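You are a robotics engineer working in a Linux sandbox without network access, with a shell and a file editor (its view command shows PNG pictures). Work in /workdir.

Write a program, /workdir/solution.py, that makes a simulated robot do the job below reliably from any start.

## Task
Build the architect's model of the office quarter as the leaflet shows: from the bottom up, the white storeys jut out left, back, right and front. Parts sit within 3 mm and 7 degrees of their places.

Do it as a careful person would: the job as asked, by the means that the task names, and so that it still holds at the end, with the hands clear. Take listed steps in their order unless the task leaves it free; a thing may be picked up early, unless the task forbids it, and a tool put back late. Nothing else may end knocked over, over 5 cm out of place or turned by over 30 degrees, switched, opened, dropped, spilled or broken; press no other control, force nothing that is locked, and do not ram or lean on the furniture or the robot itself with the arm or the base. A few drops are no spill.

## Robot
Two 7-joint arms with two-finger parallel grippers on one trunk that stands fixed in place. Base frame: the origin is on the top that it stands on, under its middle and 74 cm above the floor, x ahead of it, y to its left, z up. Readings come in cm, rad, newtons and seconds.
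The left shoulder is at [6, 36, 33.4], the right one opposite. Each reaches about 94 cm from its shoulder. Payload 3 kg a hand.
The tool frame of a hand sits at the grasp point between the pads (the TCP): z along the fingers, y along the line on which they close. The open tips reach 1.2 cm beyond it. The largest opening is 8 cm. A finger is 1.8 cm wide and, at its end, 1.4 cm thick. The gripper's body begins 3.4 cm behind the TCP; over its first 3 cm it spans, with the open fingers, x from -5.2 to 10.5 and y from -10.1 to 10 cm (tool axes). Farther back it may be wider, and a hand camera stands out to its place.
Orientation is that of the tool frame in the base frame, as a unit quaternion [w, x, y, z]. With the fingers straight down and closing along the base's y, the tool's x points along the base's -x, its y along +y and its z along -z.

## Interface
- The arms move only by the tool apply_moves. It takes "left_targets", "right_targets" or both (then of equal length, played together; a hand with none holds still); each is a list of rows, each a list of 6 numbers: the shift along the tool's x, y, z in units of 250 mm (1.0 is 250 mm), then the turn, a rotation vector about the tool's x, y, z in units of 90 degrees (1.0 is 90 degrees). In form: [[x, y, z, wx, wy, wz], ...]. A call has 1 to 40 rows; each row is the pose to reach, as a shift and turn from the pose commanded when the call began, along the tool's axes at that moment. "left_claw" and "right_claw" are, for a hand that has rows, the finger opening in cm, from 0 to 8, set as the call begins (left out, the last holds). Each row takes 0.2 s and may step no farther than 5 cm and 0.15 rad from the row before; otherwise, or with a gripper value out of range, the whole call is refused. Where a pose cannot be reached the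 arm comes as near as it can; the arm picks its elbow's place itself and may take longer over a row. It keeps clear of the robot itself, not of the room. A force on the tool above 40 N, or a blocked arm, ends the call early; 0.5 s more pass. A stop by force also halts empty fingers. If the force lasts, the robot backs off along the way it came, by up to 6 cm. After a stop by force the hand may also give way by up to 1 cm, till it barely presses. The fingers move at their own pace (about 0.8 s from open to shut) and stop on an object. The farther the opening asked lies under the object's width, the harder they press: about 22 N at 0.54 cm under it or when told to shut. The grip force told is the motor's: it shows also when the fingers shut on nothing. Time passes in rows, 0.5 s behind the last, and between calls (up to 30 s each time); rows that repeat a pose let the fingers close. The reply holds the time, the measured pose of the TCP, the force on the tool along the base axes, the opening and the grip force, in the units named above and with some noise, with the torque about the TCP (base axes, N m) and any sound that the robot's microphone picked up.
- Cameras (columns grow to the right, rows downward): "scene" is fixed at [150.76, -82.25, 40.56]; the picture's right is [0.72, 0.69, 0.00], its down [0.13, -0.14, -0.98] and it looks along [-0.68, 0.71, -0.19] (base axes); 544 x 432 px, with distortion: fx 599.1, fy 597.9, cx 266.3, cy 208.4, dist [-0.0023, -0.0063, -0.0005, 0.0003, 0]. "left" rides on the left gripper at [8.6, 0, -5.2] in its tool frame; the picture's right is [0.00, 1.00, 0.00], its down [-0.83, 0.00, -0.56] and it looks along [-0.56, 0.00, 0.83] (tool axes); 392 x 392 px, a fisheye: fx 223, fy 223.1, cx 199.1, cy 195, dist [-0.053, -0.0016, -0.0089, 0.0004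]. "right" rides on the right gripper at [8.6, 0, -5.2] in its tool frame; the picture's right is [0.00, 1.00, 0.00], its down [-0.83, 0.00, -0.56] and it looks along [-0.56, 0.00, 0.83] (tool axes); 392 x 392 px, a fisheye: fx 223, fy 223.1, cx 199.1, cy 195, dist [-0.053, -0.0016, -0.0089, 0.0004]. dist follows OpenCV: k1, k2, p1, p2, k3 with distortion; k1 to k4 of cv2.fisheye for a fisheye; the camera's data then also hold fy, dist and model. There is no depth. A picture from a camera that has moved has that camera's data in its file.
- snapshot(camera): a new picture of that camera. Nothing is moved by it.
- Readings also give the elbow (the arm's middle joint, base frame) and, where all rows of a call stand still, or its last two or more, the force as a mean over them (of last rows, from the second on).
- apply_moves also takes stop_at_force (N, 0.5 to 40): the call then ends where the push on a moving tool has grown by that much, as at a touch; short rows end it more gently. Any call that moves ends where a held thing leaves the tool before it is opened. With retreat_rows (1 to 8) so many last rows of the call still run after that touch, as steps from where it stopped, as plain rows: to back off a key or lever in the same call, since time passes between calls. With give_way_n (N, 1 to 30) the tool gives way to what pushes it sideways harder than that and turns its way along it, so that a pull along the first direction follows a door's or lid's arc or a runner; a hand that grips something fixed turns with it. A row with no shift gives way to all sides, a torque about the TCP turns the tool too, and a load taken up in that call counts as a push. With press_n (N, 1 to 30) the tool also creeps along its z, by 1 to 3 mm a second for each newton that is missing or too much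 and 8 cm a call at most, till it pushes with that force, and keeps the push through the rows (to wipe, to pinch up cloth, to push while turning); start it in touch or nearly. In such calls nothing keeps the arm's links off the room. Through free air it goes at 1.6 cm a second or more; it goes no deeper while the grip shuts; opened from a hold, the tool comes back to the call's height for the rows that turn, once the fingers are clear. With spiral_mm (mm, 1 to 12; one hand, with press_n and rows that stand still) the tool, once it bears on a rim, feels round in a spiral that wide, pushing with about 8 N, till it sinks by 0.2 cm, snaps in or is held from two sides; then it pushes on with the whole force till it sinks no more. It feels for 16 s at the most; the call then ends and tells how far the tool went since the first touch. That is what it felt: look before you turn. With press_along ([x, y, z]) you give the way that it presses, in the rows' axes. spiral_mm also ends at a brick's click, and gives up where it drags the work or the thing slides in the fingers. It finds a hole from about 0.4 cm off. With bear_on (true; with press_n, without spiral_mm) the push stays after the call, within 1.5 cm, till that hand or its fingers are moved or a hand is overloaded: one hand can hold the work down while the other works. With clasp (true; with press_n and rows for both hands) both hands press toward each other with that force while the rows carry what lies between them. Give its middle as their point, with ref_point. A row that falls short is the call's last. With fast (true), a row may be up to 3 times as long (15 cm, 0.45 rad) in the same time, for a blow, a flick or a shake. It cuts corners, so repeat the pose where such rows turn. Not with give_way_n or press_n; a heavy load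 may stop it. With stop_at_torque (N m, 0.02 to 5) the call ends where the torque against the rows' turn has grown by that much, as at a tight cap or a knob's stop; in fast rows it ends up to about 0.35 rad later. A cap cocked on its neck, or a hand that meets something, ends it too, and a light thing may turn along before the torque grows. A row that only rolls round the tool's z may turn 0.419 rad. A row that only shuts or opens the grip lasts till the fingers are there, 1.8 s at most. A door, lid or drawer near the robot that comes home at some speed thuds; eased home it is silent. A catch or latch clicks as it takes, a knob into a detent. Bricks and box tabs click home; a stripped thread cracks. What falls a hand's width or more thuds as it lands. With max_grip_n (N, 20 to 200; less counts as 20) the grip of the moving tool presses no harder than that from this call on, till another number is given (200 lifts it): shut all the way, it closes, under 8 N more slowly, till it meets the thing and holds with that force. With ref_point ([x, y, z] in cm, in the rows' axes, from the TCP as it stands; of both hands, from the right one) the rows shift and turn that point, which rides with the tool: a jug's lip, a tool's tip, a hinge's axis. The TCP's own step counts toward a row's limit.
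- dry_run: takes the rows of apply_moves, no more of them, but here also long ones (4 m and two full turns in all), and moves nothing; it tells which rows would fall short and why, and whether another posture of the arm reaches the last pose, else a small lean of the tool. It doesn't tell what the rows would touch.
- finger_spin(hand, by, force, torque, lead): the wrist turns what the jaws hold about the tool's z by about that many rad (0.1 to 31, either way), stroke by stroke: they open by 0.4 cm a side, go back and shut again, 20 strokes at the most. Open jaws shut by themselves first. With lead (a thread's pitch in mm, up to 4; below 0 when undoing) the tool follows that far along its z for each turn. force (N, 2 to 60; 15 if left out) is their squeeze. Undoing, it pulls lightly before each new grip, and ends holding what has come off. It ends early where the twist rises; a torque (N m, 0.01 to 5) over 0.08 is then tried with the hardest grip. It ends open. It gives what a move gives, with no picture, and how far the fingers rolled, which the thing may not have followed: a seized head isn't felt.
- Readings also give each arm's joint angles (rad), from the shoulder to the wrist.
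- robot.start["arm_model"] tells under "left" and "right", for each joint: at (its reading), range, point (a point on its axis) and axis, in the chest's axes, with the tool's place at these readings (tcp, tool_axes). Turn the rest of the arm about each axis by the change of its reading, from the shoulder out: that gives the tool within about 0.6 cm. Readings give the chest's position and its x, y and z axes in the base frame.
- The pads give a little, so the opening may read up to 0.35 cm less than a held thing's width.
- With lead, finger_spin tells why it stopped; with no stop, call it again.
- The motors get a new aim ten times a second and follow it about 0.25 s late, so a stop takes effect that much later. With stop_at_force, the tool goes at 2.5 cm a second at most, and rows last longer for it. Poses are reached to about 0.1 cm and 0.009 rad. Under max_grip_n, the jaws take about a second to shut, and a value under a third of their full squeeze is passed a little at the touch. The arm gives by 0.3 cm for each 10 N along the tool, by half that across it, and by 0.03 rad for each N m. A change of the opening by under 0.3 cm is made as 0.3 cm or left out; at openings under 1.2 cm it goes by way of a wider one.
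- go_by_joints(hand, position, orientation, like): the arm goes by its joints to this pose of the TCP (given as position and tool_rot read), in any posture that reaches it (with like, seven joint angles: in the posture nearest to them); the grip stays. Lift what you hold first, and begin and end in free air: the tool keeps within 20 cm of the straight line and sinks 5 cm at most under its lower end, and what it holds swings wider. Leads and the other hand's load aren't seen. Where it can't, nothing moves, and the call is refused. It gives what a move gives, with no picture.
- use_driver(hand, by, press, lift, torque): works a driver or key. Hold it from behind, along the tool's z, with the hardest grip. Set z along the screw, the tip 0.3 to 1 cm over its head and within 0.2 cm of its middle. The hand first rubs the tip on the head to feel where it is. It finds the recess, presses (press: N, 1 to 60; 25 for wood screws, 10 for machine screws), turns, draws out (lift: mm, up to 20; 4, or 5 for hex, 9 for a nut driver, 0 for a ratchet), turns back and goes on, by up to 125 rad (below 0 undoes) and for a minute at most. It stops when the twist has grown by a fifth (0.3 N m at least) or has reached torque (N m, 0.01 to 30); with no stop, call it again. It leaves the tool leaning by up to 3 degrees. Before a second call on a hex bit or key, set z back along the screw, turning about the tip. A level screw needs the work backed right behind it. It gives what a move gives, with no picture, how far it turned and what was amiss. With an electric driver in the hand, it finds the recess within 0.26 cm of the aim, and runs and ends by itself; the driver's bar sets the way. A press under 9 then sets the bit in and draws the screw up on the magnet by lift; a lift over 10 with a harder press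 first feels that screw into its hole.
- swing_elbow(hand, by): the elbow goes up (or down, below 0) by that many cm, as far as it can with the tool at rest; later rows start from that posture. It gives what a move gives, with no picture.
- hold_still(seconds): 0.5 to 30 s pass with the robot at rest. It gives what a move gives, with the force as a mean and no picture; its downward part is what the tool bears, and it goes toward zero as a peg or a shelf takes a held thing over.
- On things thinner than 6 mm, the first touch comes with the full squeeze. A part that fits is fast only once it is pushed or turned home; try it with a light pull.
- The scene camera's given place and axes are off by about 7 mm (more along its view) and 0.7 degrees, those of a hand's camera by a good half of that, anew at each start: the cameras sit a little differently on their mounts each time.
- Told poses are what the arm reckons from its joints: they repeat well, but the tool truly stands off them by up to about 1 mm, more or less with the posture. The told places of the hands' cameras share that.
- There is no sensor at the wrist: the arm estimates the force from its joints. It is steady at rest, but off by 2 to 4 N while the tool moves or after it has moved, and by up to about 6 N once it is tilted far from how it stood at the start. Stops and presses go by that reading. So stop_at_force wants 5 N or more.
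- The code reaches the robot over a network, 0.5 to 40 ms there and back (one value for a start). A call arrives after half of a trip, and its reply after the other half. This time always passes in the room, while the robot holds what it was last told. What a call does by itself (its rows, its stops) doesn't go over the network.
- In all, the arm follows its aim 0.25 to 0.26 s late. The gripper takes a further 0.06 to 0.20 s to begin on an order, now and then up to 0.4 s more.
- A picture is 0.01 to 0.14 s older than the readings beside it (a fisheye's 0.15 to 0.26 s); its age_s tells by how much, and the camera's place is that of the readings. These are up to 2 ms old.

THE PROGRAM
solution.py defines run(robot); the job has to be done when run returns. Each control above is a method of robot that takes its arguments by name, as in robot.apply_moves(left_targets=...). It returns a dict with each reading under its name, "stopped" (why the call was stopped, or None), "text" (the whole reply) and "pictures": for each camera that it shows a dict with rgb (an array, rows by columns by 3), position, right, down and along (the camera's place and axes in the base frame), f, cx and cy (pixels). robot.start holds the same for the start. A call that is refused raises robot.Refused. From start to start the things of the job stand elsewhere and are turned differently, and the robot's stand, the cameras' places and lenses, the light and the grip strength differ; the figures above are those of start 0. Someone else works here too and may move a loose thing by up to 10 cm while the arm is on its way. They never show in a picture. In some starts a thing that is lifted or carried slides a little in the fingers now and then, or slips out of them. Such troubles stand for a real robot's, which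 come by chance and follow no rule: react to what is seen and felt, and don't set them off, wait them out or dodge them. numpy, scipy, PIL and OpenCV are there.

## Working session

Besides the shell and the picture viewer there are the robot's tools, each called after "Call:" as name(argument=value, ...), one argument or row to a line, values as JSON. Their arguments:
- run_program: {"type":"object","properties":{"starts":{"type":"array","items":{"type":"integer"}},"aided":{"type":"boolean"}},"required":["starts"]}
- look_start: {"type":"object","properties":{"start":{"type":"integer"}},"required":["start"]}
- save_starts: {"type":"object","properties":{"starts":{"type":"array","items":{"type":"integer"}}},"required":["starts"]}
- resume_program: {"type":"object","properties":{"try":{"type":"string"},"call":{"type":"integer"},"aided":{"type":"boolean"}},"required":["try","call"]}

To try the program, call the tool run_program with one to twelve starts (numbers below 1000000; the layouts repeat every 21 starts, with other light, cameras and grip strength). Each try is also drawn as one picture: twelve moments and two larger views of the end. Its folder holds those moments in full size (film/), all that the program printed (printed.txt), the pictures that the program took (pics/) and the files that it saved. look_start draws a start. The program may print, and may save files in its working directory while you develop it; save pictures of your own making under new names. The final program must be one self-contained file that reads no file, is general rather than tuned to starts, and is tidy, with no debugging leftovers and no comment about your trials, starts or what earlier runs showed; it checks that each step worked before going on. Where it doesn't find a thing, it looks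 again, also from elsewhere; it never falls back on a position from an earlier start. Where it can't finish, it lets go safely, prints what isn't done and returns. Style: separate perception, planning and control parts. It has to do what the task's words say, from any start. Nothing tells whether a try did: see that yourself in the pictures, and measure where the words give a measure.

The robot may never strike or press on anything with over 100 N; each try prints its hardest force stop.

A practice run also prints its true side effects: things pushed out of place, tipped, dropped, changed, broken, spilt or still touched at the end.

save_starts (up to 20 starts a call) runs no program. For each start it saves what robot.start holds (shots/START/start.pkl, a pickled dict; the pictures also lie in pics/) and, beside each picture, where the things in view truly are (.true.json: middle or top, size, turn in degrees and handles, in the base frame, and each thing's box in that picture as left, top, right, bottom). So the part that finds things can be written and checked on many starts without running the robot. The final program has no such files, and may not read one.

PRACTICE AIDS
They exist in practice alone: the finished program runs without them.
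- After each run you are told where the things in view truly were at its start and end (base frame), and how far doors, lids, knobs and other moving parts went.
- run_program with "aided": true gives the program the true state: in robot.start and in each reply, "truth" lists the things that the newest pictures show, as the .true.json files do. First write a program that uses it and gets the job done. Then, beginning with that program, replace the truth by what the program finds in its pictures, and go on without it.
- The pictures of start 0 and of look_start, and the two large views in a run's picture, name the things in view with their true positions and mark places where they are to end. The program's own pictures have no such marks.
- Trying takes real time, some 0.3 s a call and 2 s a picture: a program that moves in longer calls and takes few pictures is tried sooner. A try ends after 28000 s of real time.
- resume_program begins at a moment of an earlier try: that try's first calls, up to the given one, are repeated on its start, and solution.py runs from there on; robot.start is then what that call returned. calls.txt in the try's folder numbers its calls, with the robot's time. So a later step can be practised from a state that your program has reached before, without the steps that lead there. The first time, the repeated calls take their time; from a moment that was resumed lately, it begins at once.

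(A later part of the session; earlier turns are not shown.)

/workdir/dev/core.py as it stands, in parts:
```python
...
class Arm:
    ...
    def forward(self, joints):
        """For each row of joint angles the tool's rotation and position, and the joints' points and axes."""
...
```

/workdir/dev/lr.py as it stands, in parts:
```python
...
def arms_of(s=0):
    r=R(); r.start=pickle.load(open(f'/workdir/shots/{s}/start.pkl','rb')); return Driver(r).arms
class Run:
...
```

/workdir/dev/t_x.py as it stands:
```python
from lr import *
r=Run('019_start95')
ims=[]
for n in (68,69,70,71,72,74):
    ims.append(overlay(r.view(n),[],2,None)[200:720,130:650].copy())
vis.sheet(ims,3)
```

Call:
run_program(
  starts=[1029,1030,1031,1032,1033,1034],
)

```text
start 1029: the program ran to its end; ended at 2435 s after 1076 calls; force stops 0; side effects: none; picture: runs/024_start1029/film.png
truly, at the start (base frame, cm): site plinth middle [49.0, 12.8, 2.2], turned 90.0 degrees; lobby block middle [65.9, -5.8, 2.4], turned 25.0 degrees; jutting storey middle [65.5, -18.4, 2.5], turned 90.0 degrees; jutting storey middle [57.3, -16.1, 2.5], turned -7.0 degrees; jutting storey middle [57.0, -7.1, 2.5], turned 90.0 degrees; jutting storey middle [49.2, -18.4, 2.5], turned 93.0 degrees; roof garden middle [48.7, -7.2, 2.1], turned 82.0 degrees; tower top middle [36.8, -15.0, 1.9], turned -68.0 degrees; spire middle [69.9, 3.8, 2.8], turned -36.0 degrees; wing floor middle [67.2, 45.2, 2.3], turned -16.0 degrees; wing floor middle [57.0, 47.2, 2.3], turned 115.0 degrees; solar roof middle [49.0, 43.3, 1.7], turned 95.0 degrees; round hall middle [65.8, 33.5, 2.4], turned 160.0 degrees; dome middle [57.1, 30.5, 2.4], turned 161.0 degrees; footbridge middle [42.2,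 39.7, 2.6], turned 76.0 degrees; model tree middle [55.5, -24.6, 2.5], turned -163.0 degrees
truly, at the end (base frame, cm): site plinth middle [49.0, 12.8, 2.2], turned 90.0 degrees; lobby block middle [45.5, 6.8, 4.2], turned 90.0 degrees; jutting storey middle [45.5, 8.2, 11.3], turned 90.0 degrees; jutting storey middle [45.5, 5.5, 6.5], turned -89.0 degrees; jutting storey middle [44.2, 6.8, 8.9], turned -180.0 degrees; jutting storey middle [46.8, 6.8, 13.6], turned 0.0 degrees; roof garden middle [45.6, 6.8, 15.6], turned 90.0 degrees; tower top middle [45.6, 6.8, 17.3], turned 0.0 degrees; spire middle [45.6, 6.8, 20.4], turned -42.0 degrees; wing floor middle [43.1, 19.6, 6.1], turned -90.0 degrees; wing floor middle [43.1, 19.6, 4.1], turned -90.0 degrees; solar roof middle [43.1, 19.6, 7.5], turned 90.0 degrees; round hall middle [54.5, 20.6, 4.2], turned 88.0 degrees; dome middle [54.6, 20.5, 6.4], turned -179.0 degrees; footbridge middle [54.0, 12.8, 3.3], turned -90.0 degrees; model tree middle [48.6, 19.8, 4.1], turned -10.0 degrees
[stage] {2: ((15.2, 5.7), 90, (0, 0)), 9: ((2, -12), 90, (50, 0)), 14: ((-15.2, 4), 90, (0, 0)), 16: ((0.5, 0), None, (0, 0))}
lower wing floor: the wing floor slipped out of the fingers.
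[staged solar roof at [43.36 28.02  8.25]]
solar roof: staged drop.
solar roof: no hand gets at the solar roof, so it is slid aside.
solar roof: the solar roof slipped out of the fingers.
solar roof: the hand met something on its way to the solar roof.
[staged tree 4 at [61.01 14.8   4.5 ]]
tree 4: staged drop.
tree 4: it leans in its hole.
tree 4: it leans in its hole.
[staged storey jutting front at [44.96 -2.41 10.5 ]]
storey jutting front: staged drop.
storey jutting front: no hand gets at the storey, so it is slid aside.
storey jutting front: the storey slipped out of the fingers.
roof garden: the roof garden slipped out of the fingers.
[staged tower top at [49.   13.36 14.25]]
tower top: staged drop.
roof garden: it is in the way and comes off for a while.
storey jutting front: it is in the way and comes off for a while.
storey jutting right: it is in the way and comes off for a while.
The model is built.
2231 s, 1076 calls, 306 pictures

start 1030: the program ran to its end; ended at 4765 s after 1896 calls; force stops 1, the hardest at 40 N; side effects: none; picture: runs/024_start1030/film.png
truly, at the start (base frame, cm): site plinth middle [49.0, 12.8, 2.2], turned 90.0 degrees; lobby block middle [64.4, -4.2, 2.4], turned 91.0 degrees; jutting storey middle [67.1, -18.4, 2.5], turned -136.0 degrees; jutting storey middle [57.5, -18.5, 2.5], turned -90.0 degrees; jutting storey middle [57.0, -7.1, 2.5], turned 90.0 degrees; jutting storey middle [48.7, -16.5, 2.5], turned -158.0 degrees; roof garden middle [47.0, -8.3, 2.1], turned -107.0 degrees; tower top middle [33.6, -15.7, 1.2], turned 158.0 degrees; spire middle [60.9, 4.8, 3.7], turned 81.0 degrees; wing floor middle [65.7, 45.8, 2.3], turned -99.0 degrees; wing floor middle [57.3, 43.3, 2.3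], turned 86.0 degrees; solar roof middle [48.1, 47.5, 1.7], turned 63.0 degrees; round hall middle [65.0, 32.3, 2.4], turned 90.0 degrees; dome middle [70.9, 10.3, 2.1], turned -72.0 degrees; footbridge middle [40.9, 31.6, 2.6], turned 33.0 degrees; model tree middle [61.6, 8.5, 2.1], turned 133.0 degrees
truly, at the end (base frame, cm): site plinth middle [49.0, 12.8, 2.2], turned 90.0 degrees; lobby block middle [45.5, 6.8, 4.2], turned -180.0 degrees; jutting storey middle [45.6, 5.5, 6.5], turned -90.0 degrees; jutting storey middle [45.6, 8.1, 11.3], turned 90.0 degrees; jutting storey middle [44.3, 6.8, 8.9], turned -180.0 degrees; jutting storey middle [46.9, 6.9, 13.6], turned 0.0 degrees; roof garden middle [45.6, 6.8, 15.6], turned 1.0 degrees; tower top middle [45.6, 6.9, 17.3], turned -179.0 degrees; spire middle [45.6, 6.9, 20.4], turned -50.0 degrees; wing floor middle [43.0, 19.6, 6.1], turned 90.0 degrees; wing floor middle [43.0, 19.6, 4.1], turned -90.0 degrees; solar roof middle [43.1, 19.6, 7.5], turned 90.0 degrees; round hall middle [54.6, 20.6, 4.2], turned 58.0 degrees; dome middle [54.6, 20.6, 6.4], turned 105.0 degrees; footbridge middle [54.0, 12.8, 3.3], turned -90.0 degrees; model tree middle [56.4, 7.0, 4.1], turned -165.0 degrees
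[stage] {2: ((15.2, 5.7), 90, (0, 0)), 9: ((2, -12), 90, (50, 0)), 14: ((-15.2, 4), 90, (0, 0)), 16: ((0.5, 0), None, (0, 0))}
[staged solar roof at [43.41 28.02  8.25]]
solar roof: staged drop.
dome: the dome slipped out of the fingers.
[staged tree 4 at [61.03 14.85  6.  ]]
tree 4: staged drop.
storey jutting back: the storey slipped out of the fingers.
storey jutting right: the storey slipped out of the fingers.
[staged storey jutting front at [45.04 -2.37 10.5 ]]
storey jutting front: staged drop.
storey jutting front: no hand gets at the storey, so it is slid aside.
roof garden: the roof garden slipped out of the fingers.
[staged tower top at [49.08 13.36 14.25]]
tower top: staged drop.
tree 1: it leans in its hole.
tree 1: the leaning tree cannot be set upright, so it has to be planted anew.
roof garden: it is in the way and comes off for a while.
storey jutting front: it is in the way and comes off for a while.
storey jutting right: it is in the way and comes off for a while.
dome: it is in the way and comes off for a while.
round hall: it is in the way and comes off for a while.
tree 1: the fingers did not close on the tree.
storey jutting front: the storey slipped out of the fingers.
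Moving the solar roof: the fingers did not close on the solar roof.
solar roof: no hand gets at the solar roof, so it is slid aside.
Not done: tree 1.
4102 s, 1896 calls, 626 pictures

start 1031: the program ran to its end; ended at 5016 s after 2053 calls; force stops 0; side effects: none; picture: runs/024_start1031/film.png
truly, at the start (base frame, cm): site plinth middle [48.7, 13.2, 2.2], turned 91.0 degrees; lobby block middle [65.4, -6.5, 2.4], turned 96.0 degrees; jutting storey middle [65.8, -17.7, 2.5], turned 91.0 degrees; jutting storey middle [57.8, -17.9, 2.5], turned -89.0 degrees; jutting storey middle [57.1, -6.5, 2.5], turned 91.0 degrees; jutting storey middle [49.5, -18.0, 2.5], turned 94.0 degrees; roof garden middle [48.8, -6.8, 2.1], turned 83.0 degrees; tower top middle [40.2, -9.1, 2.1], turned 62.0 degrees; spire middle [60.8, 15.9, 3.7], turned -178.0 degrees; wing floor middle [69.0, 50.8, 2.1], turned 84.0 degrees; wing floor middle [56.4, 43.9, 2.3], turned 87.0 degrees; solar roof middle [48.1, 43.7, 1.7], turned 96.0 degrees; round hall middle [68.1, 34.1, 2.4], turned -91.0 degrees; dome middle [54.3, 30.3, 2.4], turned -38.0 degrees; footbridge middle [38.8, 40.2, 2.6], turned 128.0 degrees; model tree middle [62.2, 2.8, 2.3], turned -77.0 degrees
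truly, at the end (base frame, cm): site plinth middle [48.1, 12.9, 2.2], turned 92.0 degrees; lobby block middle [44.8, 6.7, 4.2], turned -88.0 degrees; jutting storey middle [44.8, 8.1, 11.3], turned 93.0 degrees; jutting storey middle [44.8, 5.4, 6.5], turned -88.0 degrees; jutting storey middle [43.5, 6.7, 8.9], turned -177.0 degrees; jutting storey middle [46.2, 6.8, 13.6], turned 3.0 degrees; roof garden middle [44.9, 6.8, 15.6], turned 3.0 degrees; tower top middle [44.9, 6.8, 17.3], turned 92.0 degrees; spire middle [44.8, 6.8, 20.4], turned 141.0 degrees; wing floor middle [41.8, 19.4, 6.1], turned -87.0 degrees; wing floor middle [41.8, 19.4, 4.1], turned -87.0 degrees; solar roof middle [41.8, 19.4, 7.5], turned -87.0 degrees; round hall middle [53.2, 20.9, 4.2], turned 88.0 degrees; dome middle [53.2, 20.9, 6.4], turned -86.0 degrees; footbridge middle [53.1, 13.1, 3.3], turned -88.0 degrees; model tree middle [55.7, 7.4, 4.1], turned 32.0 degrees
[stage] {2: (None, None, (0, 80)), 10: (None, None, (-80, 0)), 1: (None, None, (0, -80)), 16: ((np.float64(-0.6), np.float64(1.6)), None, (0, 0))}
lower wing floor: the wing floor is not where it was.
[staged upper wing floor at [58.66 38.92  8.25]]
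upper wing floor: staged drop.
[staged solar roof at [52.58 43.31  6.75]]
solar roof: staged drop.
tree 3: the tree 3 cannot be seated as it is held.
[staged lobby block at [54.34 29.84 13.5 ]]
lobby block: staged drop.
tree 3: it leans in its hole.
[staged tower top at [47.14 12.67 14.25]]
tower top: staged drop.
tree 1: it is in the way and comes off for a while.
Moving the tree: the tree slipped out of the fingers.
dome: it is in the way and comes off for a while.
Moving the tower top: the hand met something on its way to the tower top.
Moving the tower top: the hand met something on its way to the tower top.
footbridge: it is in the way and comes off for a while.
round hall: it is in the way and comes off for a while.
tower top: the tower top could not be moved away.
roof garden: it is in the way and comes off for a while.
storey jutting front: it is in the way and comes off for a while.
storey jutting right: it is in the way and comes off for a while.
footbridge: the hand met something on its way to the tower top.
Moving the tower top: the hand met something on its way to the tower top.
footbridge: the hand met something on its way to the tower top.
tree 2: it leans in its hole.
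tree 3: it leans in its hole.
tree 4: it leans in its hole.
Moving the tower top: the hand met something on its way to the tower top.
footbridge: the hand met something on its way to the tower top.
tree 2: it leans in its hole.
tree 3: it leans in its hole.
tree 4: it leans in its hole.
Moving the tower top: the hand met something on its way to the tower top.
footbridge: the hand met something on its way to the tower top.
tree 2: it leans in its hole.
tree 3: it leans in its hole.
tree 4: it leans in its hole.
Not done: tree 1.
4337 s, 2053 calls, 677 pictures

start 1032: the program ran to its end; ended at 1679 s after 772 calls; force stops 0; side effects: none; picture: runs/024_start1032/film.png
truly, at the start (base frame, cm): site plinth middle [49.4, 12.7, 2.2], turned 90.0 degrees; lobby block middle [65.8, -7.2, 2.4], turned 95.0 degrees; jutting storey middle [66.0, -18.4, 2.5], turned 90.0 degrees; jutting storey middle [58.0, -18.5, 2.5], turned -90.0 degrees; jutting storey middle [57.5, -7.1, 2.5], turned 90.0 degrees; jutting storey middle [49.8, -18.5, 2.5], turned 93.0 degrees; roof garden middle [49.9, -5.3, 2.1], turned -17.0 degrees; tower top middle [39.7, -4.5, 2.1], turned -157.0 degrees; spire middle [68.4, 22.2, 3.7], turned 168.0 degrees; wing floor middle [60.0, 47.9, 2.3], turned -58.0 degrees; wing floor middle [52.9, 37.0, 2.3], turned 4.0 degrees; solar roof middle [49.5, 49.9, 1.6], turned -77.0 degrees; round hall middle [65.2, 32.3, 2.4], turned 90.0 degrees; dome middle [57.4, 29.8, 2.4], turned 102.0 degrees; footbridge middle [39.3, 41.6, 2.6], turned 98.0 degrees; model tree middle [64.6, -1.1, 2.0], turned 54.0 degrees
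truly, at the end (base frame, cm): site plinth middle [49.4, 12.8, 2.2], turned 90.0 degrees; lobby block middle [46.0, 6.8, 4.2], turned -180.0 degrees; jutting storey middle [46.0, 8.1, 11.3], turned 90.0 degrees; jutting storey middle [46.0, 5.5, 6.5], turned -90.0 degrees; jutting storey middle [47.3, 6.8, 13.6], turned 1.0 degrees; jutting storey middle [44.7, 6.8, 8.9], turned -180.0 degrees; roof garden middle [46.0, 6.8, 15.6], turned 90.0 degrees; tower top middle [45.9, 6.8, 17.3], turned 0.0 degrees; spire middle [46.0, 6.7, 20.4], turned 136.0 degrees; wing floor middle [43.4, 19.5, 4.1], turned -90.0 degrees; wing floor middle [43.4, 19.6, 6.1], turned 90.0 degrees; solar roof middle [43.5, 19.6, 7.5], turned 90.0 degrees; round hall middle [54.8, 20.6, 4.2], turned 111.0 degrees; dome middle [54.8, 20.6, 6.4], turned 101.0 degrees; footbridge middle [54.4, 12.8, 3.3], turned -90.0 degrees; model tree middle [56.8, 2.8, 4.1], turned -45.0 degrees
[stage] {4: (None, None, (80, 0)), 1: (None, None, (0, 80)), 15: (None, None, (80, 0)), 5: ((np.float64(-7.3), np.float64(-7.5)), None, (0, 0))}
upper wing floor: the tree is not where it was.
[staged upper wing floor at [49.25 36.76  6.  ]]
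upper wing floor: staged drop.
[staged dome at [56.75 36.8   6.  ]]
dome: the left arm did not get through: the arm fell short.
[staged footbridge at [56.85  5.46  5.25]]
footbridge: staged drop.
tree 1: it leans in its hole.
[staged roof garden at [ 49.5  -11.24   6.  ]]
roof garden: the right arm did not get through: the arm fell short.
The model is built.
1505 s, 772 calls, 218 pictures

start 1033: the program ran to its end; ended at 1575 s after 696 calls; force stops 0; side effects: none; picture: runs/024_start1033/film.png
truly, at the start (base frame, cm): site plinth middle [47.5, 16.1, 2.2], turned 89.0 degrees; lobby block middle [66.4, -3.1, 2.4], turned 174.0 degrees; jutting storey middle [63.4, -15.4, 2.5], turned 89.0 degrees; jutting storey middle [55.4, -15.4, 2.5], turned -91.0 degrees; jutting storey middle [55.1, -4.0, 2.5], turned 89.0 degrees; jutting storey middle [47.1, -15.1, 2.5], turned 92.0 degrees; roof garden middle [47.3, -6.6, 2.1], turned 0.0 degrees; tower top middle [40.1, -12.1, 2.1], turned 60.0 degrees; spire middle [67.1, 13.3, 3.7], turned -156.0 degrees; wing floor middle [65.1, 44.0, 2.3], turned 177.0 degrees; wing floor middle [56.3, 46.4, 2.3], turned 85.0 degrees; solar roof middle [47.4, 45.1, 1.7], turned 45.0 degrees; round hall middle [63.8, 35.3, 2.4], turned 89.0 degrees; dome middle [55.3, 35.4, 2.4], turned 89.0 degrees; footbridge middle [38.0, 36.7, 2.2], turned -6.0 degrees; model tree middle [67.1, 8.2, 2.0], turned 169.0 degrees
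truly, at the end (base frame, cm): site plinth middle [47.5, 16.1, 2.2], turned 89.0 degrees; lobby block middle [43.9, 10.2, 4.2], turned 89.0 degrees; jutting storey middle [42.6, 10.2, 8.9], turned 178.0 degrees; jutting storey middle [43.9, 8.9, 6.5], turned -91.0 degrees; jutting storey middle [45.2, 10.1, 13.6], turned -1.0 degrees; jutting storey middle [43.9, 11.4, 11.3], turned 89.0 degrees; roof garden middle [43.9, 10.1, 15.6], turned -1.0 degrees; tower top middle [43.9, 10.2, 17.3], turned 179.0 degrees; spire middle [43.9, 10.2, 20.4], turned 168.0 degrees; wing floor middle [41.6, 22.9, 4.1], turned 89.0 degrees; wing floor middle [41.7, 23.0, 6.1], turned -91.0 degrees; solar roof middle [41.7, 23.0, 7.5], turned -91.0 degrees; round hall middle [53.1, 23.7, 4.2], turned 91.0 degrees; dome middle [53.1, 23.7, 6.4], turned 86.0 degrees; footbridge middle [52.5, 16.0, 3.3], turned -91.0 degrees; model tree middle [54.7, 10.1, 4.1], turned -31.0 degrees
[stage] {11: (None, None, (0, -80)), 10: (None, None, (0, -80)), 5: (None, None, (0, -80)), 16: ((np.float64(-8.3), np.float64(5.3)), None, (0, 0))}
[staged footbridge at [41.88 40.17  9.  ]]
footbridge: staged drop.
[staged lobby block at [62.07 -6.69  9.  ]]
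lobby block: staged drop.
[staged tower top at [42.    7.86 18.75]]
tower top: staged drop.
Checking: the left arm did not get through: stopped in row 14 (left hand): the arm was blocked (upper arm on something outside); the commanded pose is now the measured one.
The model is built.
1459 s, 696 calls, 195 pictures

start 1034: the program ran to its end; ended at 1533 s after 715 calls; force stops 0; side effects: none; picture: runs/024_start1034/film.png
truly, at the start (base frame, cm): site plinth middle [48.4, 12.1, 2.2], turned 89.0 degrees; lobby block middle [69.8, 4.7, 2.1], turned 94.0 degrees; jutting storey middle [64.9, -17.0, 2.5], turned -81.0 degrees; jutting storey middle [56.3, -19.1, 2.5], turned 118.0 degrees; jutting storey middle [56.2, -7.9, 2.5], turned 89.0 degrees; jutting storey middle [48.3, -19.1, 2.5], turned 92.0 degrees; roof garden middle [47.9, -7.9, 2.1], turned 81.0 degrees; tower top middle [41.0, -20.0, 2.1], turned -90.0 degrees; spire middle [69.6, 22.1, 2.8], turned -43.0 degrees; wing floor middle [65.2, 42.4, 2.3], turned 92.0 degrees; wing floor middle [57.5, 50.1, 2.1], turned 78.0 degrees; solar roof middle [48.7, 42.6, 1.7], turned 94.0 degrees; round hall middle [67.2, 28.2, 2.4], turned -103.0 degrees; dome middle [50.3, 33.7, 2.4], turned 9.0 degrees; footbridge middle [40.3, 35.0, 2.6], turned 50.0 degrees; model tree middle [67.4, -1.9, 2.0], turned 102.0 degrees
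truly, at the end (base frame, cm): site plinth middle [48.4, 12.1, 2.2], turned 89.0 degrees; lobby block middle [44.8, 6.2, 4.2], turned 0.0 degrees; jutting storey middle [46.2, 6.2, 13.6], turned -1.0 degrees; jutting storey middle [44.8, 4.9, 6.5], turned -91.0 degrees; jutting storey middle [43.5, 6.2, 8.9], turned 179.0 degrees; jutting storey middle [44.9, 7.5, 11.3], turned 89.0 degrees; roof garden middle [44.8, 6.2, 15.6], turned 89.0 degrees; tower top middle [44.8, 6.1, 17.3], turned -1.0 degrees; spire middle [44.8, 6.1, 20.4], turned -59.0 degrees; wing floor middle [42.5, 19.0, 4.1], turned 89.0 degrees; wing floor middle [42.5, 19.0, 6.1], turned -91.0 degrees; solar roof middle [42.5, 19.0, 7.5], turned -91.0 degrees; round hall middle [54.0, 19.9, 4.2], turned -32.0 degrees; dome middle [54.0, 19.9, 6.4], turned -10.0 degrees; footbridge middle [53.3, 12.1, 3.3], turned -91.0 degrees; model tree middle [55.6, 6.3, 4.1], turned -123.0 degrees
[stage] {11: (None, None, (-80, 0)), 10: (None, None, (0, -80)), 3: (None, None, (0, -80)), 1: ((np.float64(-8.0), np.float64(-5.8)), None, (0, 0))}
[staged upper wing floor at [54.1   4.11  4.5 ]]
upper wing floor: staged drop.
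round hall: the round hall slipped out of the fingers.
footbridge: the footbridge slipped out of the fingers.
tree 4: the storey is not where it was.
[staged lobby block at [63.59 36.02  6.  ]]
lobby block: staged drop.
[staged storey jutting left at [57.53 30.08 17.25]]
storey jutting left: staged drop.
The model is built.
1385 s, 715 calls, 210 pictures
```

```bash
cd /workdir/runs/024_start1033; grep -n -B14 -A12 "stopped: stopped in row 14" log.txt | cut -c1-220; grep -n "upper arm" calls.txt | cut -c1-400
```

```text
329-[735 c349 p105]   feel False left to go [ 0.    0.04 -0.06] F [-1.3  1.1  1. ] 
330-[737 c350 p105]   closed True 0.47 24.6
331-[744 c353 p106]   held tree score 0.31 moved(tool) [-0.03 -0.   -0.02] [-0.   -0.38 -0.23] 
332-[747 c355 p107]   offered [-0.04 -0.02  0.01  0.01 -0.04 -0.03] 
333-[749 c357 p107]   feel False left to go [ 0.01 -0.02  0.01] F [0.2 2.3 1.2] 
334-[750 c358 p108]   offered [-0.05 -0.08  0.03 -0.06  0.09  0.18] 
335-[752 c360 p108]   feel False left to go [ 0.03  0.04 -0.01] F [-0.8 -0.4 -0.9] 
336-[753 c361 p108]   closed True 2.17 21.3
337-[753 c361 p108]   release crown at [-30.07  -5.58  15.84] F [-0.4  2.1 -0.3]
338-[760 c365 p108]   elbow left [-0.33 -0.22  0.02  2.39  0.01  0.97 -1.89]
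339-[764 c367 p109]   held tree score 0.33 moved(tool) [-0.    0.   -0.01] [ 0.45  0.41 -0.07] 
340-[766 c369 p110]   held tree score 0.32 moved(tool) [ 0.01  0.01 -0.  ] [ 0.11 -0.04 -0.07] 
341-[766 c369 p110]   plinth True 0.51 seen 210 [47.39 16.08  0.98] lean 0.0 yaw 89.0
342-[768 c370 p110]   feel False left to go [0.02 0.01 0.01] F [-0.5  1.7  0.6] load [50.62  6.01  3.44] lean 0.3 yaw 29.0
343:[774 c371 p110]    stopped: stopped in row 14 (right hand): the force on the tool change ..  as was asked; the commanded pose now lies on the row's line, as far along as the tool got
344-[774 c371 p110]   feel True left to go [-0.04 -0.05 -0.19] F [-0.2  0.1  2.9] load [50.68  6.07  1.57] lean 0.3 yaw 29.0
345-[774 c371 p110]   lower -0.11 
346-[774 c372 p111]   plinth True 0.51 seen 147 [47.4  16.11  1.  ] lean 0.0 yaw 89.0
347-[774 c372 p111]   held tree score 0.31 moved(tool) [ 0.17  0.01 -0.14] [ 0.48 -0.33 -0.05] 
348-[775 c372 p111]   held tree score 0.32 moved(tool) [ 0.  0. -0.] [ 0.22  0.15 -0.06] 
349-[775 c372 p111]   crown off [-0.12 -0.05  0.  ]
350-[775 c372 p111]   stands_home True [ 0.12  0.05 -0.  ] 1.0
351-[777 c373 p111]   relieved (0.12,) F 1.8
352-[782 c375 p111]   release crown at [-10.02  -3.4    4.53] F [1.  1.2 1. ]
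353-[788 c379 p112]   plinth True 0.54 seen 263 [47.39 16.08  0.95] lean 0.0 yaw 89.0
354-[788 c379 p112]   track tree score 0.55 (was 0.44) seen 30 moved [-0.07 -0.07  0.01 -0.09  1.46 -0.03] 
355-[788 c379 p112]   confirm tree 3 True [0.09 1.47]
--
459-[963 c474 p138]   track storey score 0.36 (was 0.47) seen 150 moved [-0.01 -0.08 -0.01 -0.45  0.29  0.02] 
460-[963 c474 p138]   track storey score 0.57 (was 0.45) seen 84 moved [-0.04 -0.12 -0.04  0.45  0.12  0.2 ] 
461-[963 c474 p138]   track storey score 0.25 (was 0.38) seen 164 moved [-0.04 -0.08  0.    0.81 -0.31 -0.12] 
462-[963 c474 p138]   track lobby block score 0.53 (was 0.45) seen 80 moved [-0.05  0.    0.   -0.2  -0.07 -0.01] 
463-[965 c476 p138]   feel False left to go [-0.03 -0.   -0.06] F [-1.   1.  -0.2] 
464-[968 c477 p138]   closed True 5.6 25.0
465-[984 c481 p139]   held lobby block score 0.60 moved(tool) [-0.02  0.02 -0.04] [ 0.21 -0.43  0.12] 
466-[994 c483 p140]   offered [ 0.04  0.14 -0.09  0.25 -0.19 -0.  ] 
467-[998 c485 p140]   feel False left to go [-0.03 -0.03 -0.07] F [2.2 2.9 1.1] 
468-[1000 c486 p140]   closed True 5.6 25.0
469-[1020 c492 p141]   held lobby block score 0.25 moved(tool) [ 0.02  0.01 -0.06] [-0.25 -0.   -0.17] 
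470-[1023 c494 p142]   held lobby block score 0.27 moved(tool) [ 0.05  0.02 -0.03] [0.07 0.42 0.08] 
471-[1023 c494 p142]   plinth True 0.43 seen 114 [47.49 16.14  0.99] lean 0.0 yaw 89.0
472-[1025 c495 p142]   feel False left to go [-0.02 -0.01  0.02] F [-2.3 -0.5  0.9] load [43.91 10.21  4.2 ] lean 0.4 yaw 178.9
473:[1032 c496 p142]    stopped: stopped in row 14 (left hand): the force on the tool changed ..  as was asked; the commanded pose now lies on the row's line, as far along as the tool got
474-[1032 c496 p142]   feel True left to go [-0.02  0.03 -0.28] F [-1.1  0.8  1.7] load [43.91 10.17  2.77] lean 0.4 yaw 178.9
475-[1032 c496 p142]   lower -0.02 
476-[1032 c496 p142]   stands_home True [-0.02  0.03  0.02] 0.4
477-[1032 c496 p142]   relieved (0.0,) F 1.7
478-[1035 c499 p143]   plinth True 0.45 seen 186 [47.49 16.14  0.94] lean 0.0 yaw 88.9
479-[1035 c499 p143]   track lobby block score 0.28 (was 0.45) seen 89 moved [-0.01  0.02 -0.01  0.13  0.06 -0.04] 
480-[1035 c499 p143]   confirm lobby block True [0.01 0.31]
481-[1035 c499 p143] ==== step 11 storey jutting left
482-[1037 c499 p143] PLAN storey cost 1.5 seats True 1.4s
483-      pick right c1.0 tcp [ 55.34 -15.41   2.53] lean 0 yaw 89 w5.0 o6.1 hold [1.3  0.   1.53]
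484-      drop right c0.6 tcp [43.86  8.91  6.46] lean 0 yaw 89 w5.0 o6.8 hold [1.3  0.   1.53]
485-[1043 c502 p144]   track tower top score 0.37 (was 0.40) seen 54 moved [-0.17 -0.04  0.01  0.06 -0.   -0.  ] 
--
527-[1102 c530 p151] ==== step 13 storey jutting right
528-[1103 c530 p151] PLAN storey cost 1.5 seats True 0.8s
529-      pick left c0.7 tcp [ 46.92 -15.2    2.46] lean 1 yaw -88 w5.0 o6.8 hold [1.3  0.   1.53]
530-      drop left c0.8 tcp [43.83 11.46 11.22] lean 0 yaw -91 w5.0 o6.8 hold [1.3  0.   1.53]
531-[1108 c533 p152]   track tower top score 0.40 (was 0.40) seen 52 moved [ 0.18  0.04 -0.   -0.04  0.06  0.17] 
532-[1108 c533 p152]   track roof garden score 0.55 (was 0.58) seen 50 moved [ 0.21  0.04  0.01  0.06 -0.11  0.09] 
533-[1108 c533 p152]   track storey score 0.41 (was 0.44) seen 111 moved [0.21 0.02 0.01 0.33 0.18 0.4 ] 
534-[1111 c535 p152]   feel False left to go [-0.    0.04 -0.03] F [-1.7  2.6  1.6] 
535-[1114 c536 p152]   closed True 5.0 25.0
536-[1120 c539 p153]   held storey score 0.31 moved(tool) [ 0.1   0.02 -0.  ] [ 0.37 -1.14  0.13] 
537-[1123 c541 p154]   held storey score 0.36 moved(tool) [ 0.01  0.   -0.01] [ 0.2  -0.03 -0.04] 
538-[1123 c541 p154]   plinth True 0.43 seen 150 [47.48 16.12  0.92] lean 0.0 yaw 89.0
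539-[1123 c541 p154]   track storey score 0.25 (was 0.45) seen 59 moved [-0.03  0.05 -0.    0.08  0.02 -0.46] 
540-[1125 c542 p154]   feel False left to go [-0.01  0.01 -0.02] F [-2.6  1.7  1.4] load [43.9  10.2  11.28] lean 0.3 yaw 88.9
541:[1131 c543 p154]    stopped: stopped in row 14 (left hand): the force on the tool changed ..  as was asked; the commanded pose now lies on the row's line, as far along as the tool got
542-[1131 c543 p154]   feel True left to go [-0.04  0.04 -0.36] F [-3.3  0.7  3.4] load [43.93 10.16  9.77] lean 0.2 yaw 88.9
543-[1131 c543 p154]   lower 0.06 
544-[1131 c543 p154]   stands_home True [-0.04  0.04 -0.06] 0.2
545-[1134 c544 p154]   relieved (0.0,) F 2.1
546-[1138 c547 p155]   plinth True 0.50 seen 180 [47.48 16.1   0.9 ] lean 0.0 yaw 88.9
547-[1138 c547 p155]   track storey score 0.35 (was 0.44) seen 109 moved [ 0.01  0.    0.02 -0.56 -0.15  0.11] 
548-[1138 c547 p155]   confirm storey jutting right True [0.07 0.72]
549-[1138 c547 p155] ==== step 14 storey jutting front
550-[1139 c547 p155] PLAN storey cost 1.7 seats True 0.4s
551-      pick right c1.1 tcp [55.01 -4.03  2.54] lean 1 yaw 89 w5.0 o6.1 hold [1.3  0.   1.53]
552-      drop right c0.6 tcp [45.17 10.15 13.63] lean 0 yaw -1 w5.0 o6.8 hold [1.3  0.   1.53]
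553-[1143 c550 p156]   track roof garden score 0.53 (was 0.58) seen 61 moved [-0.08 -0.13  0.01  0.04  0.15  0.04] 
--
594-[1205 c581 p163]   elbow right [-0.16 -0.27 -0.02  2.44 -0.01  0.97 -1.74]
595-[1208 c583 p164]   track tower top score 0.44 (was 0.40) seen 59 moved [ 0.05  0.07  0.01  0.1   0.01 -0.29] 
596-[1210 c585 p164]   feel False left to go [ 0.03  0.04 -0.06] F [-0.8  0.9  1.9] 
597-[1212 c586 p164]   closed True 3.4 24.6
598-[1228 c589 p164] STAGED tower top [42.    7.86 18.75]
599-[1232 c592 p164] TROUBLE staged drop [42.    7.86 18.75]
600-[1244 c601 p168]   plinth True 0.45 seen 582 [47.46 16.1   0.89] lean 0.0 yaw 88.9
601-[1246 c601 p168] find tower top 2.0s 
602-      0.37 [37.01 -3.38  2.6 ] lean 90.0 yaw 109.8 
603-[1261 c610 p171] look_closer 
604-      0.42 [37.01 -3.27  2.61] lean 90.0 yaw 109.1 
605-[1261 c610 p171] LOOKED [42.    7.86 18.75] 3s missing [] 
606-      tower top 0.42 [37.01 -3.27  2.61] lean 90.0 yaw 109.1 
607-[1261 c610 p171] ==== check_model
608:[1270 c616 p173]    stopped: stopped in row 14 (left hand): the arm was blocked (upper ar .. m was blocked (upper arm on something outside); the commanded pose is now the measured one
609-[1270 c616 p173] TROUBLE the left arm did not get through: stopped in row 14 (left hand): the arm was blocked (upper arm on something outside); the commanded pose is now the measured one [41.23  9.91 23.17]
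610-[1287 c627 p177]   plinth True 0.42 seen 646 [47.44 16.11  0.91] lean 0.0 yaw 88.9
611-[1287 c627 p177]   track tower top score 0.38 (was 0.42) seen 91 moved [-0.01 -0.05  0.01  0.07  0.27  1.08] 
612-[1287 c627 p177] LOOKED [41.23  9.91 23.17] 1s missing [] 
613-      tower top 0.42 [37.01 -3.35  2.62] lean 90.2 yaw 110.2 
614-[1288 c627 p177] ==== step 16 tower top
615-[1305 c627 p177] PLAN tower top cost 10.7 seats True 15.1s
616-      pick left c0.9 tcp [38.14 -2.93  4.15] lean 0 yaw 20 w3.4 o5.2 hold [-1.53  0.    1.2 ]
617-      drop right c1.7 tcp [43.82  8.98 17.65] lean 0 yaw 89 w3.4 o5.2 hold [1.2  0.   1.53] 
618-      meet left c0.9 tcp [ 51.96 -12.    15.  ] lean 48 yaw -82 w3.4 o5.2 hold [-1.53  0.    1.2 ] 
619-      meet right c1.7 tcp [ 51.38 -14.16  13.41] lean 48 yaw 82 w3.4 o5.2 hold [1.2  0.   1.53]
620-[1318 c630 p178]   track tower top score 0.58 (was 0.42) seen 58 moved [-0.02  0.07 -0.   -0.17  0.24  0.32] 
621-[1320 c632 p178]   feel False left to go [-0.04  0.02  0.04] F [-1.4 -0.2  3.7] 
622-[1323 c633 p178]   closed True 3.38 24.6
623-[1341 c636 p179]   held tower top score 0.41 moved(tool) [-0.02  0.03 -0.04] [0.02 0.71 0.14] 
624-[1347 c638 p180]   offered [-0.09 -0.03 -0.02 -0.54 -0.07  0.03] 
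625-[1353 c640 p180]   feel False left to go [-0.05  0.02  0.04] F [0.9 0.5 0.4] 
626-[1355 c641 p180]   closed True 3.4 24.7
627-[1361 c643 p180] route left None 2.5s [49.99 50.   30.39]
628-[1361 c643 p180] UNWIND left [53.68 -7.17 19.61] [-0.61  1.31  1.36  1.99 -0.69  0.65 -0.54]
629-[1370 c645 p180]   elbow left [ 0.34  0.2   0.23  1.88  0.92  1.06 -1.34]
630-[1379 c648 p181]   held tower top score 0.51 moved(tool) [-0.03  0.03 -0.05] [ 0.08  0.09 -0.  ] 
631-[1382 c650 p182]   held tower top score 0.53 moved(tool) [ 0.02  0.01 -0.01] [-0.01 -0.06 -0.02] 
632-[1383 c650 p182]   plinth True 0.48 seen 105 [47.42 16.07  0.89] lean 0.0 yaw 89.1
633-[1383 c650 p182]   track roof garden score 0.55 (was 0.58) seen 40 moved [-0.04  0.02  0.02 -0.41  0.31 -0.92] 
634-[1384 c651 p182]   feel False left to go [-0.01  0.05  0.01] F [ 1.2  1.5 -1.8] load [43.83 10.07 17.64] lean 0.4 yaw -91.1
635:[1391 c652 p182]    stopped: stopped in row 14 (right hand): the force on the tool change ..  as was asked; the commanded pose now lies on the row's line, as far along as the tool got
636-[1391 c652 p182]   feel True left to go [-0.04 -0.02 -0.35] F [1.6 2.  0.6] load [43.88 10.15 16.15] lean 0.2 yaw -91.1
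637-[1391 c652 p182]   lower 0.05 
638-[1391 c652 p182]   stands_home True [-0.05 -0.02 -0.05] 0.2
639-[1391 c652 p182]   relieved (0.0,) F 0.6
640-[1395 c655 p183]   plinth True 0.44 seen 132 [47.42 16.05  0.88] lean 0.0 yaw 89.1
641-[1395 c655 p183]   track tower top score 0.47 (was 0.42) seen 60 moved [ 0.   -0.01  0.02 -0.01  0.01  0.13] 
642-[1395 c655 p183]   confirm tower top True [0.06 0.16]
643-[1395 c655 p183] ==== step 17 spire
644-[1395 c655 p183] PLAN spire cost 1.6 seats True 0.1s
645-      pick left c1.1 tcp [67.09 13.35  3.51] lean 1 yaw 5 w1.4 o3.2 hold [-0.    0.    2.58]
646-      drop left c0.6 tcp [43.89 10.12 20.16] lean 0 yaw -31 w1.4 o3.2 hold [-0.    0.    2.58]
647-[1398 c657 p183]   elbow right [-0.16 -0.27 -0.02  2.44 -0.01  0.97 -1.74]
```

View /workdir/runs/024_start1033/film.png

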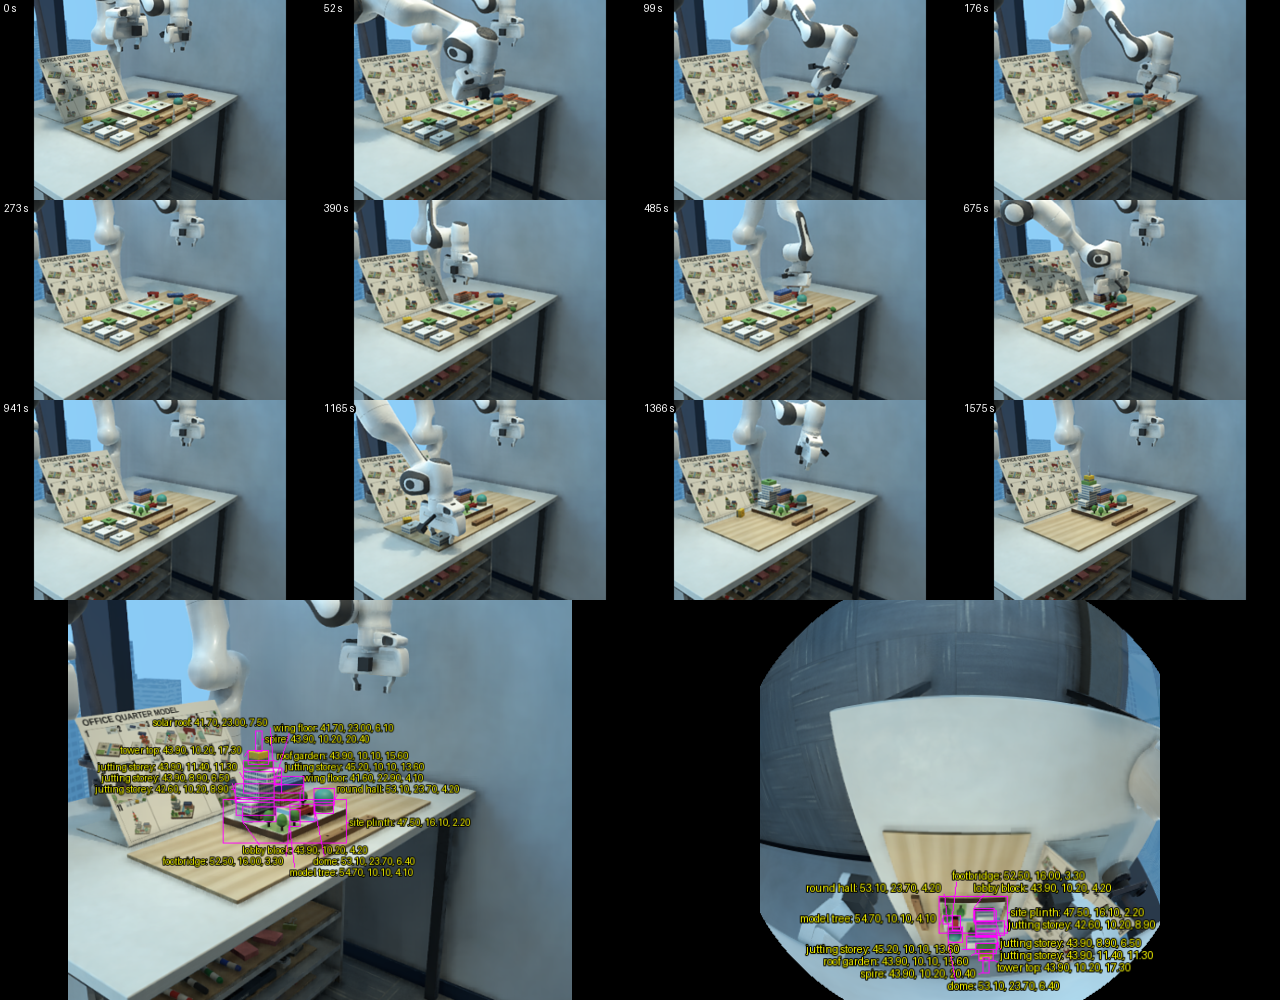

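```bash
cd /workdir/dev; sed -n 610,620p ../runs/024_start1033/calls.txt | cut -c1-300; cat > /tmp/a.py <<'EOF'
from scene import *
np.set_printoptions(precision=2,suppress=True,linewidth=200)
r=Run('024_start1033'); arms=arms_of()
for n in range(170,178):
    p=r.P[n]; print(n,p['call'],p['side'],p['caller'][-4:])
    for a in arms:
        q=p['arms'][a.side]; pts=a.forward(q['joints'][None])[2][0]
        print('    ',a.side,q['tool'][:3,3],q['joints'],'upper',pts[2],'elbow',pts[3])
print(arms[0].points, arms[0].limits)
EOF
PYTHONPATH=. python3 /tmp/a.py; grep -rl "upper arm\|arm was blocked" ../runs/*/printed.txt
```

```text
610 1359.0 s snapshot
611 1362.8 s apply_moves
612 1365.6 s apply_moves
613 1365.6 s snapshot
614 1370.6 s apply_moves
615 1370.6 s snapshot
616 1374.6 s apply_moves
617 1379.6 s apply_moves
618 1384.4 s apply_moves
619 1384.5 s snapshot
620 1389.3 s apply_moves
../runs/009_start0/printed.txt
../runs/009_start1/printed.txt
../runs/009_start10/printed.txt
../runs/012_start15/printed.txt
../runs/012_start17/printed.txt
../runs/024_start1033/printed.txt
  File "/tmp/a.py", line 1, in <module>
    from scene import *
  File "/workdir/dev/scene.py", line 1, in <module>
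    from lr import *
  File "/workdir/dev/lr.py", line 1, in <module>
    from data import *
  File "/workdir/dev/data.py", line 3, in <module>
    from core import *
  File "/workdir/dev/core.py", line 11, in <module>
    import cv2
ModuleNotFoundError: No module named 'cv2'
```

```bash
cd /workdir/dev; echo $PYTHONPATH; cp /tmp/a.py t_x.py; python3 t_x.py; grep -h "upper arm\|arm was blocked" ../runs/*/printed.txt | cut -c1-150
```

```text
170 610 right ['search', 'look_closer', 'look_around', 'look']
     left [49.94 50.02 30.37] [-0.54 -0.23  0.22  2.4   0.06  0.97 -1.93] upper [-0.22 32.33 64.17] elbow [ 7.45 34.78 66.01]
     right [39.26 -3.96 10.7 ] [ 0.31  0.22  0.42  2.48  0.04  0.54 -0.97] upper [ 12.64 -33.87  64.22] elbow [ 18.62 -28.43  62.55]
171 613 left ['work_through', 'check_model', 'look_around', 'look']
     left [54.97 22.4  23.38] [-0.21  0.12  0.47  2.17  0.04  1.05 -1.96] upper [ 9.59 36.79 64.79] elbow [17.52 34.71 63.93]
     right [ 49.96 -44.07  30.38] [-0.13 -0.27 -0.05  2.44 -0.02  0.97 -1.74] upper [ -2.35 -34.93  63.86] elbow [  5.47 -36.35  66.05]
172 615 left ['work_through', 'check_model', 'look_around', 'look']
     left [41.93 25.1  22.82] [-0.31 -0.38  0.46  2.72  0.76  0.93 -0.69] upper [-5.06 32.52 62.81] elbow [ 2.6  31.06 65.51]
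     right [ 49.96 -44.05  30.38] [-0.13 -0.27 -0.05  2.44 -0.02  0.97 -1.74] upper [ -2.35 -34.93  63.86] elbow [  5.47 -36.35  66.05]
173 619 right ['recover', 'look_again', 'look_around', 'look']
     left [49.98 50.01 30.46] [-0.42 -0.23  0.11  2.4   0.02  0.97 -1.9 ] upper [-0.47 33.16 64.21] elbow [ 7.2  35.59 66.04]
     right [41.68 15.8  17.63] [ 0.65  0.66  0.57  1.63 -0.82  1.4  -1.3 ] upper [ 21.43 -24.3   58.36] elbow [ 23.14 -17.45  54.1 ]
174 622 left ['recover', 'look_again', 'look_around', 'look']
     left [40.46 12.04 18.7 ] [-0.18 -0.02  0.76  2.46  0.11  0.96 -0.07] upper [ 5.45 35.92 65.  ] elbow [12.35 31.39 65.1 ]
     right [ 50.04 -44.01  30.37] [-0.13 -0.27 -0.05  2.44 -0.01  0.97 -1.75] upper [ -2.23 -34.94  63.9 ] elbow [  5.6  -36.38  66.05]
175 624 left ['recover', 'look_again', 'look_around', 'look']
     left [40.44  7.75 18.69] [-0.17  0.02  0.79  2.44  0.26  0.88  1.01] upper [ 6.63 36.13 65.  ] elbow [13.33 31.31 64.87]
     right [ 50.04 -44.02  30.37] [-0.13 -0.27 -0.05  2.44 -0.01  0.97 -1.75] upper [ -2.23 -34.94  63.9 ] elbow [  5.6  -36.38  66.05]
176 627 left ['recover', 'look_again', 'look_around', 'look']
     left [41.36  5.87 18.38] [ 0.01 -0.02  0.75  2.55 -0.69  0.59 -1.93] upper [ 5.22 36.02 64.99] elbow [11.15 30.29 65.14]
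     right [ 50.04 -44.01  30.37] [-0.13 -0.27 -0.05  2.44 -0.01  0.97 -1.75] upper [ -2.23 -34.94  63.9 ] elbow [  5.6  -36.38  66.05]
177 630 left ['try_step', 'carry_out', 'pick', 'take']
     left [38.24 -2.89 11.05] [-0.03  0.43  0.85  2.35 -0.58  0.59  1.64] upper [19.04 36.35 62.18] elbow [24.13 30.26 59.94]
     right [ 50.04 -44.02  30.37] [-0.13 -0.27 -0.05  2.44 -0.01  0.97 -1.75] upper [ -2.23 -34.95  63.9 ] elbow [  5.6  -36.38  66.05]
[[ 5.98 36.01 33.4 ]
 [ 5.98 36.01 33.4 ]
 [-0.81 35.06 64.25]
 [ 7.18 36.08 66.04]
 [42.18 40.65 48.83]
 [42.18 40.65 48.83]
 [50.92 41.8  38.13]] [[-2.86  2.86]
 [-1.73  1.73]
 [-2.86  2.86]
 [ 0.1   3.04]
 [-2.86  2.86]
 [-0.58  3.12]
 [-3.65  2.08]]
tree 1: the left arm did not get through: stopped in row 25 (left hand): the arm was blocked (upper arm on something outside); the commanded pose is n
tree 3: the left arm did not get through: stopped in row 19 (left hand): the arm was blocked (upper arm on something outside); the commanded pose is n
While recovering: the left arm did not get through: stopped in row 2 (left hand): the arm was blocked (upper arm on something outside); the commanded 
While recovering: the left arm did not get through: stopped in row 2 (left hand): the arm was blocked (upper arm on something outside); the commanded 
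While recovering: the left arm did not get through: stopped in row 2 (left hand): the arm was blocked (upper arm on something outside); the commanded 
While recovering: the left arm did not get through: stopped in row 2 (left hand): the arm was blocked (upper arm on something outside); the commanded 
tree 3: the left arm did not get through: stopped in row 3 (left hand): the arm was blocked (upper arm on something outside); the commanded pose is no
While recovering: the left arm did not get through: stopped in row 2 (left hand): the arm was blocked (upper arm on something outside); the commanded 
While recovering: the left arm did not get through: stopped in row 2 (left hand): the arm was blocked (upper arm on something outside); the commanded 
While recovering: the left arm did not get through: stopped in row 2 (left hand): the arm was blocked (upper arm on something outside); the commanded 
While recovering: the left arm did not get through: stopped in row 2 (left hand): the arm was blocked (upper arm on something outside); the commanded 
tree 3: the left arm did not get through: stopped in row 3 (left hand): the arm was blocked (upper arm on something outside); the commanded pose is no
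While recovering: the left arm did not get through: stopped in row 3 (left hand): the arm was blocked (upper arm on something outside); the commanded 
While recovering: the left arm did not get through: stopped in row 2 (left hand): the arm was blocked (upper arm on something outside); the commanded 
While recovering: the left arm did not get through: stopped in row 2 (left hand): the arm was blocked (upper arm on something outside); the commanded 
While recovering: the left arm did not get through: stopped in row 2 (left hand): the arm was blocked (upper arm on something outside); the commanded 
While recovering: the left arm did not get through: stopped in row 2 (left hand): the arm was blocked (upper arm on something outside); the commanded 
While recovering: the left arm did not get through: stopped in row 2 (left hand): the arm was blocked (upper arm on something outside); the commanded 
While recovering: the left arm did not get through: stopped in row 2 (left hand): the arm was blocked (upper arm on something outside); the commanded 
While recovering: the left arm did not get through: stopped in row 2 (left hand): the arm was blocked (upper arm on something outside); the commanded 
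Stopped: the left arm did not get through: stopped in row 2 (left hand): the arm was blocked (upper arm on something outside); the commanded pose is n
footbridge: the left arm did not get through: stopped in row 19 (left hand): the arm was blocked (upper arm on something outside); the commanded pose 
tree 2: the left arm did not get through: stopped in row 18 (left hand): the arm was blocked (upper arm on something outside); the commanded pose is n
tree 2: the left arm did not get through: stopped in row 18 (left hand): the arm was blocked (upper arm on something outside); the commanded pose is n
tree 2: the left arm did not get through: stopped in row 19 (left hand): the arm was blocked (upper arm on something outside); the commanded pose is n
Stopped: the left arm did not get through: stopped in row 18 (left hand): the arm was blocked (upper arm on something outside); the commanded pose is 
Stopped: the left arm did not get through: stopped in row 23 (left hand): the arm was blocked (upper arm on something outside); the commanded pose is 
Stopped: the left arm did not get through: stopped in row 3 (left hand): the arm was blocked (upper arm on something outside); the commanded pose is n
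While recovering: the left arm did not get through: stopped in row 13 (left hand): the arm was blocked (upper arm on something outside); the commanded
While recovering: the left arm did not get through: stopped in row 14 (left hand): the arm was blocked (upper arm on something outside); the commanded
While recovering: the left arm did not get through: stopped in row 12 (left hand): the arm was blocked; the commanded pose is now the measured one.
tower top: the left arm did not get through: stopped in row 22 (left hand): the arm was blocked; the commanded pose is now the measured one.
Checking: the left arm did not get through: stopped in row 14 (left hand): the arm was blocked (upper arm on something outside); the commanded pose is
```

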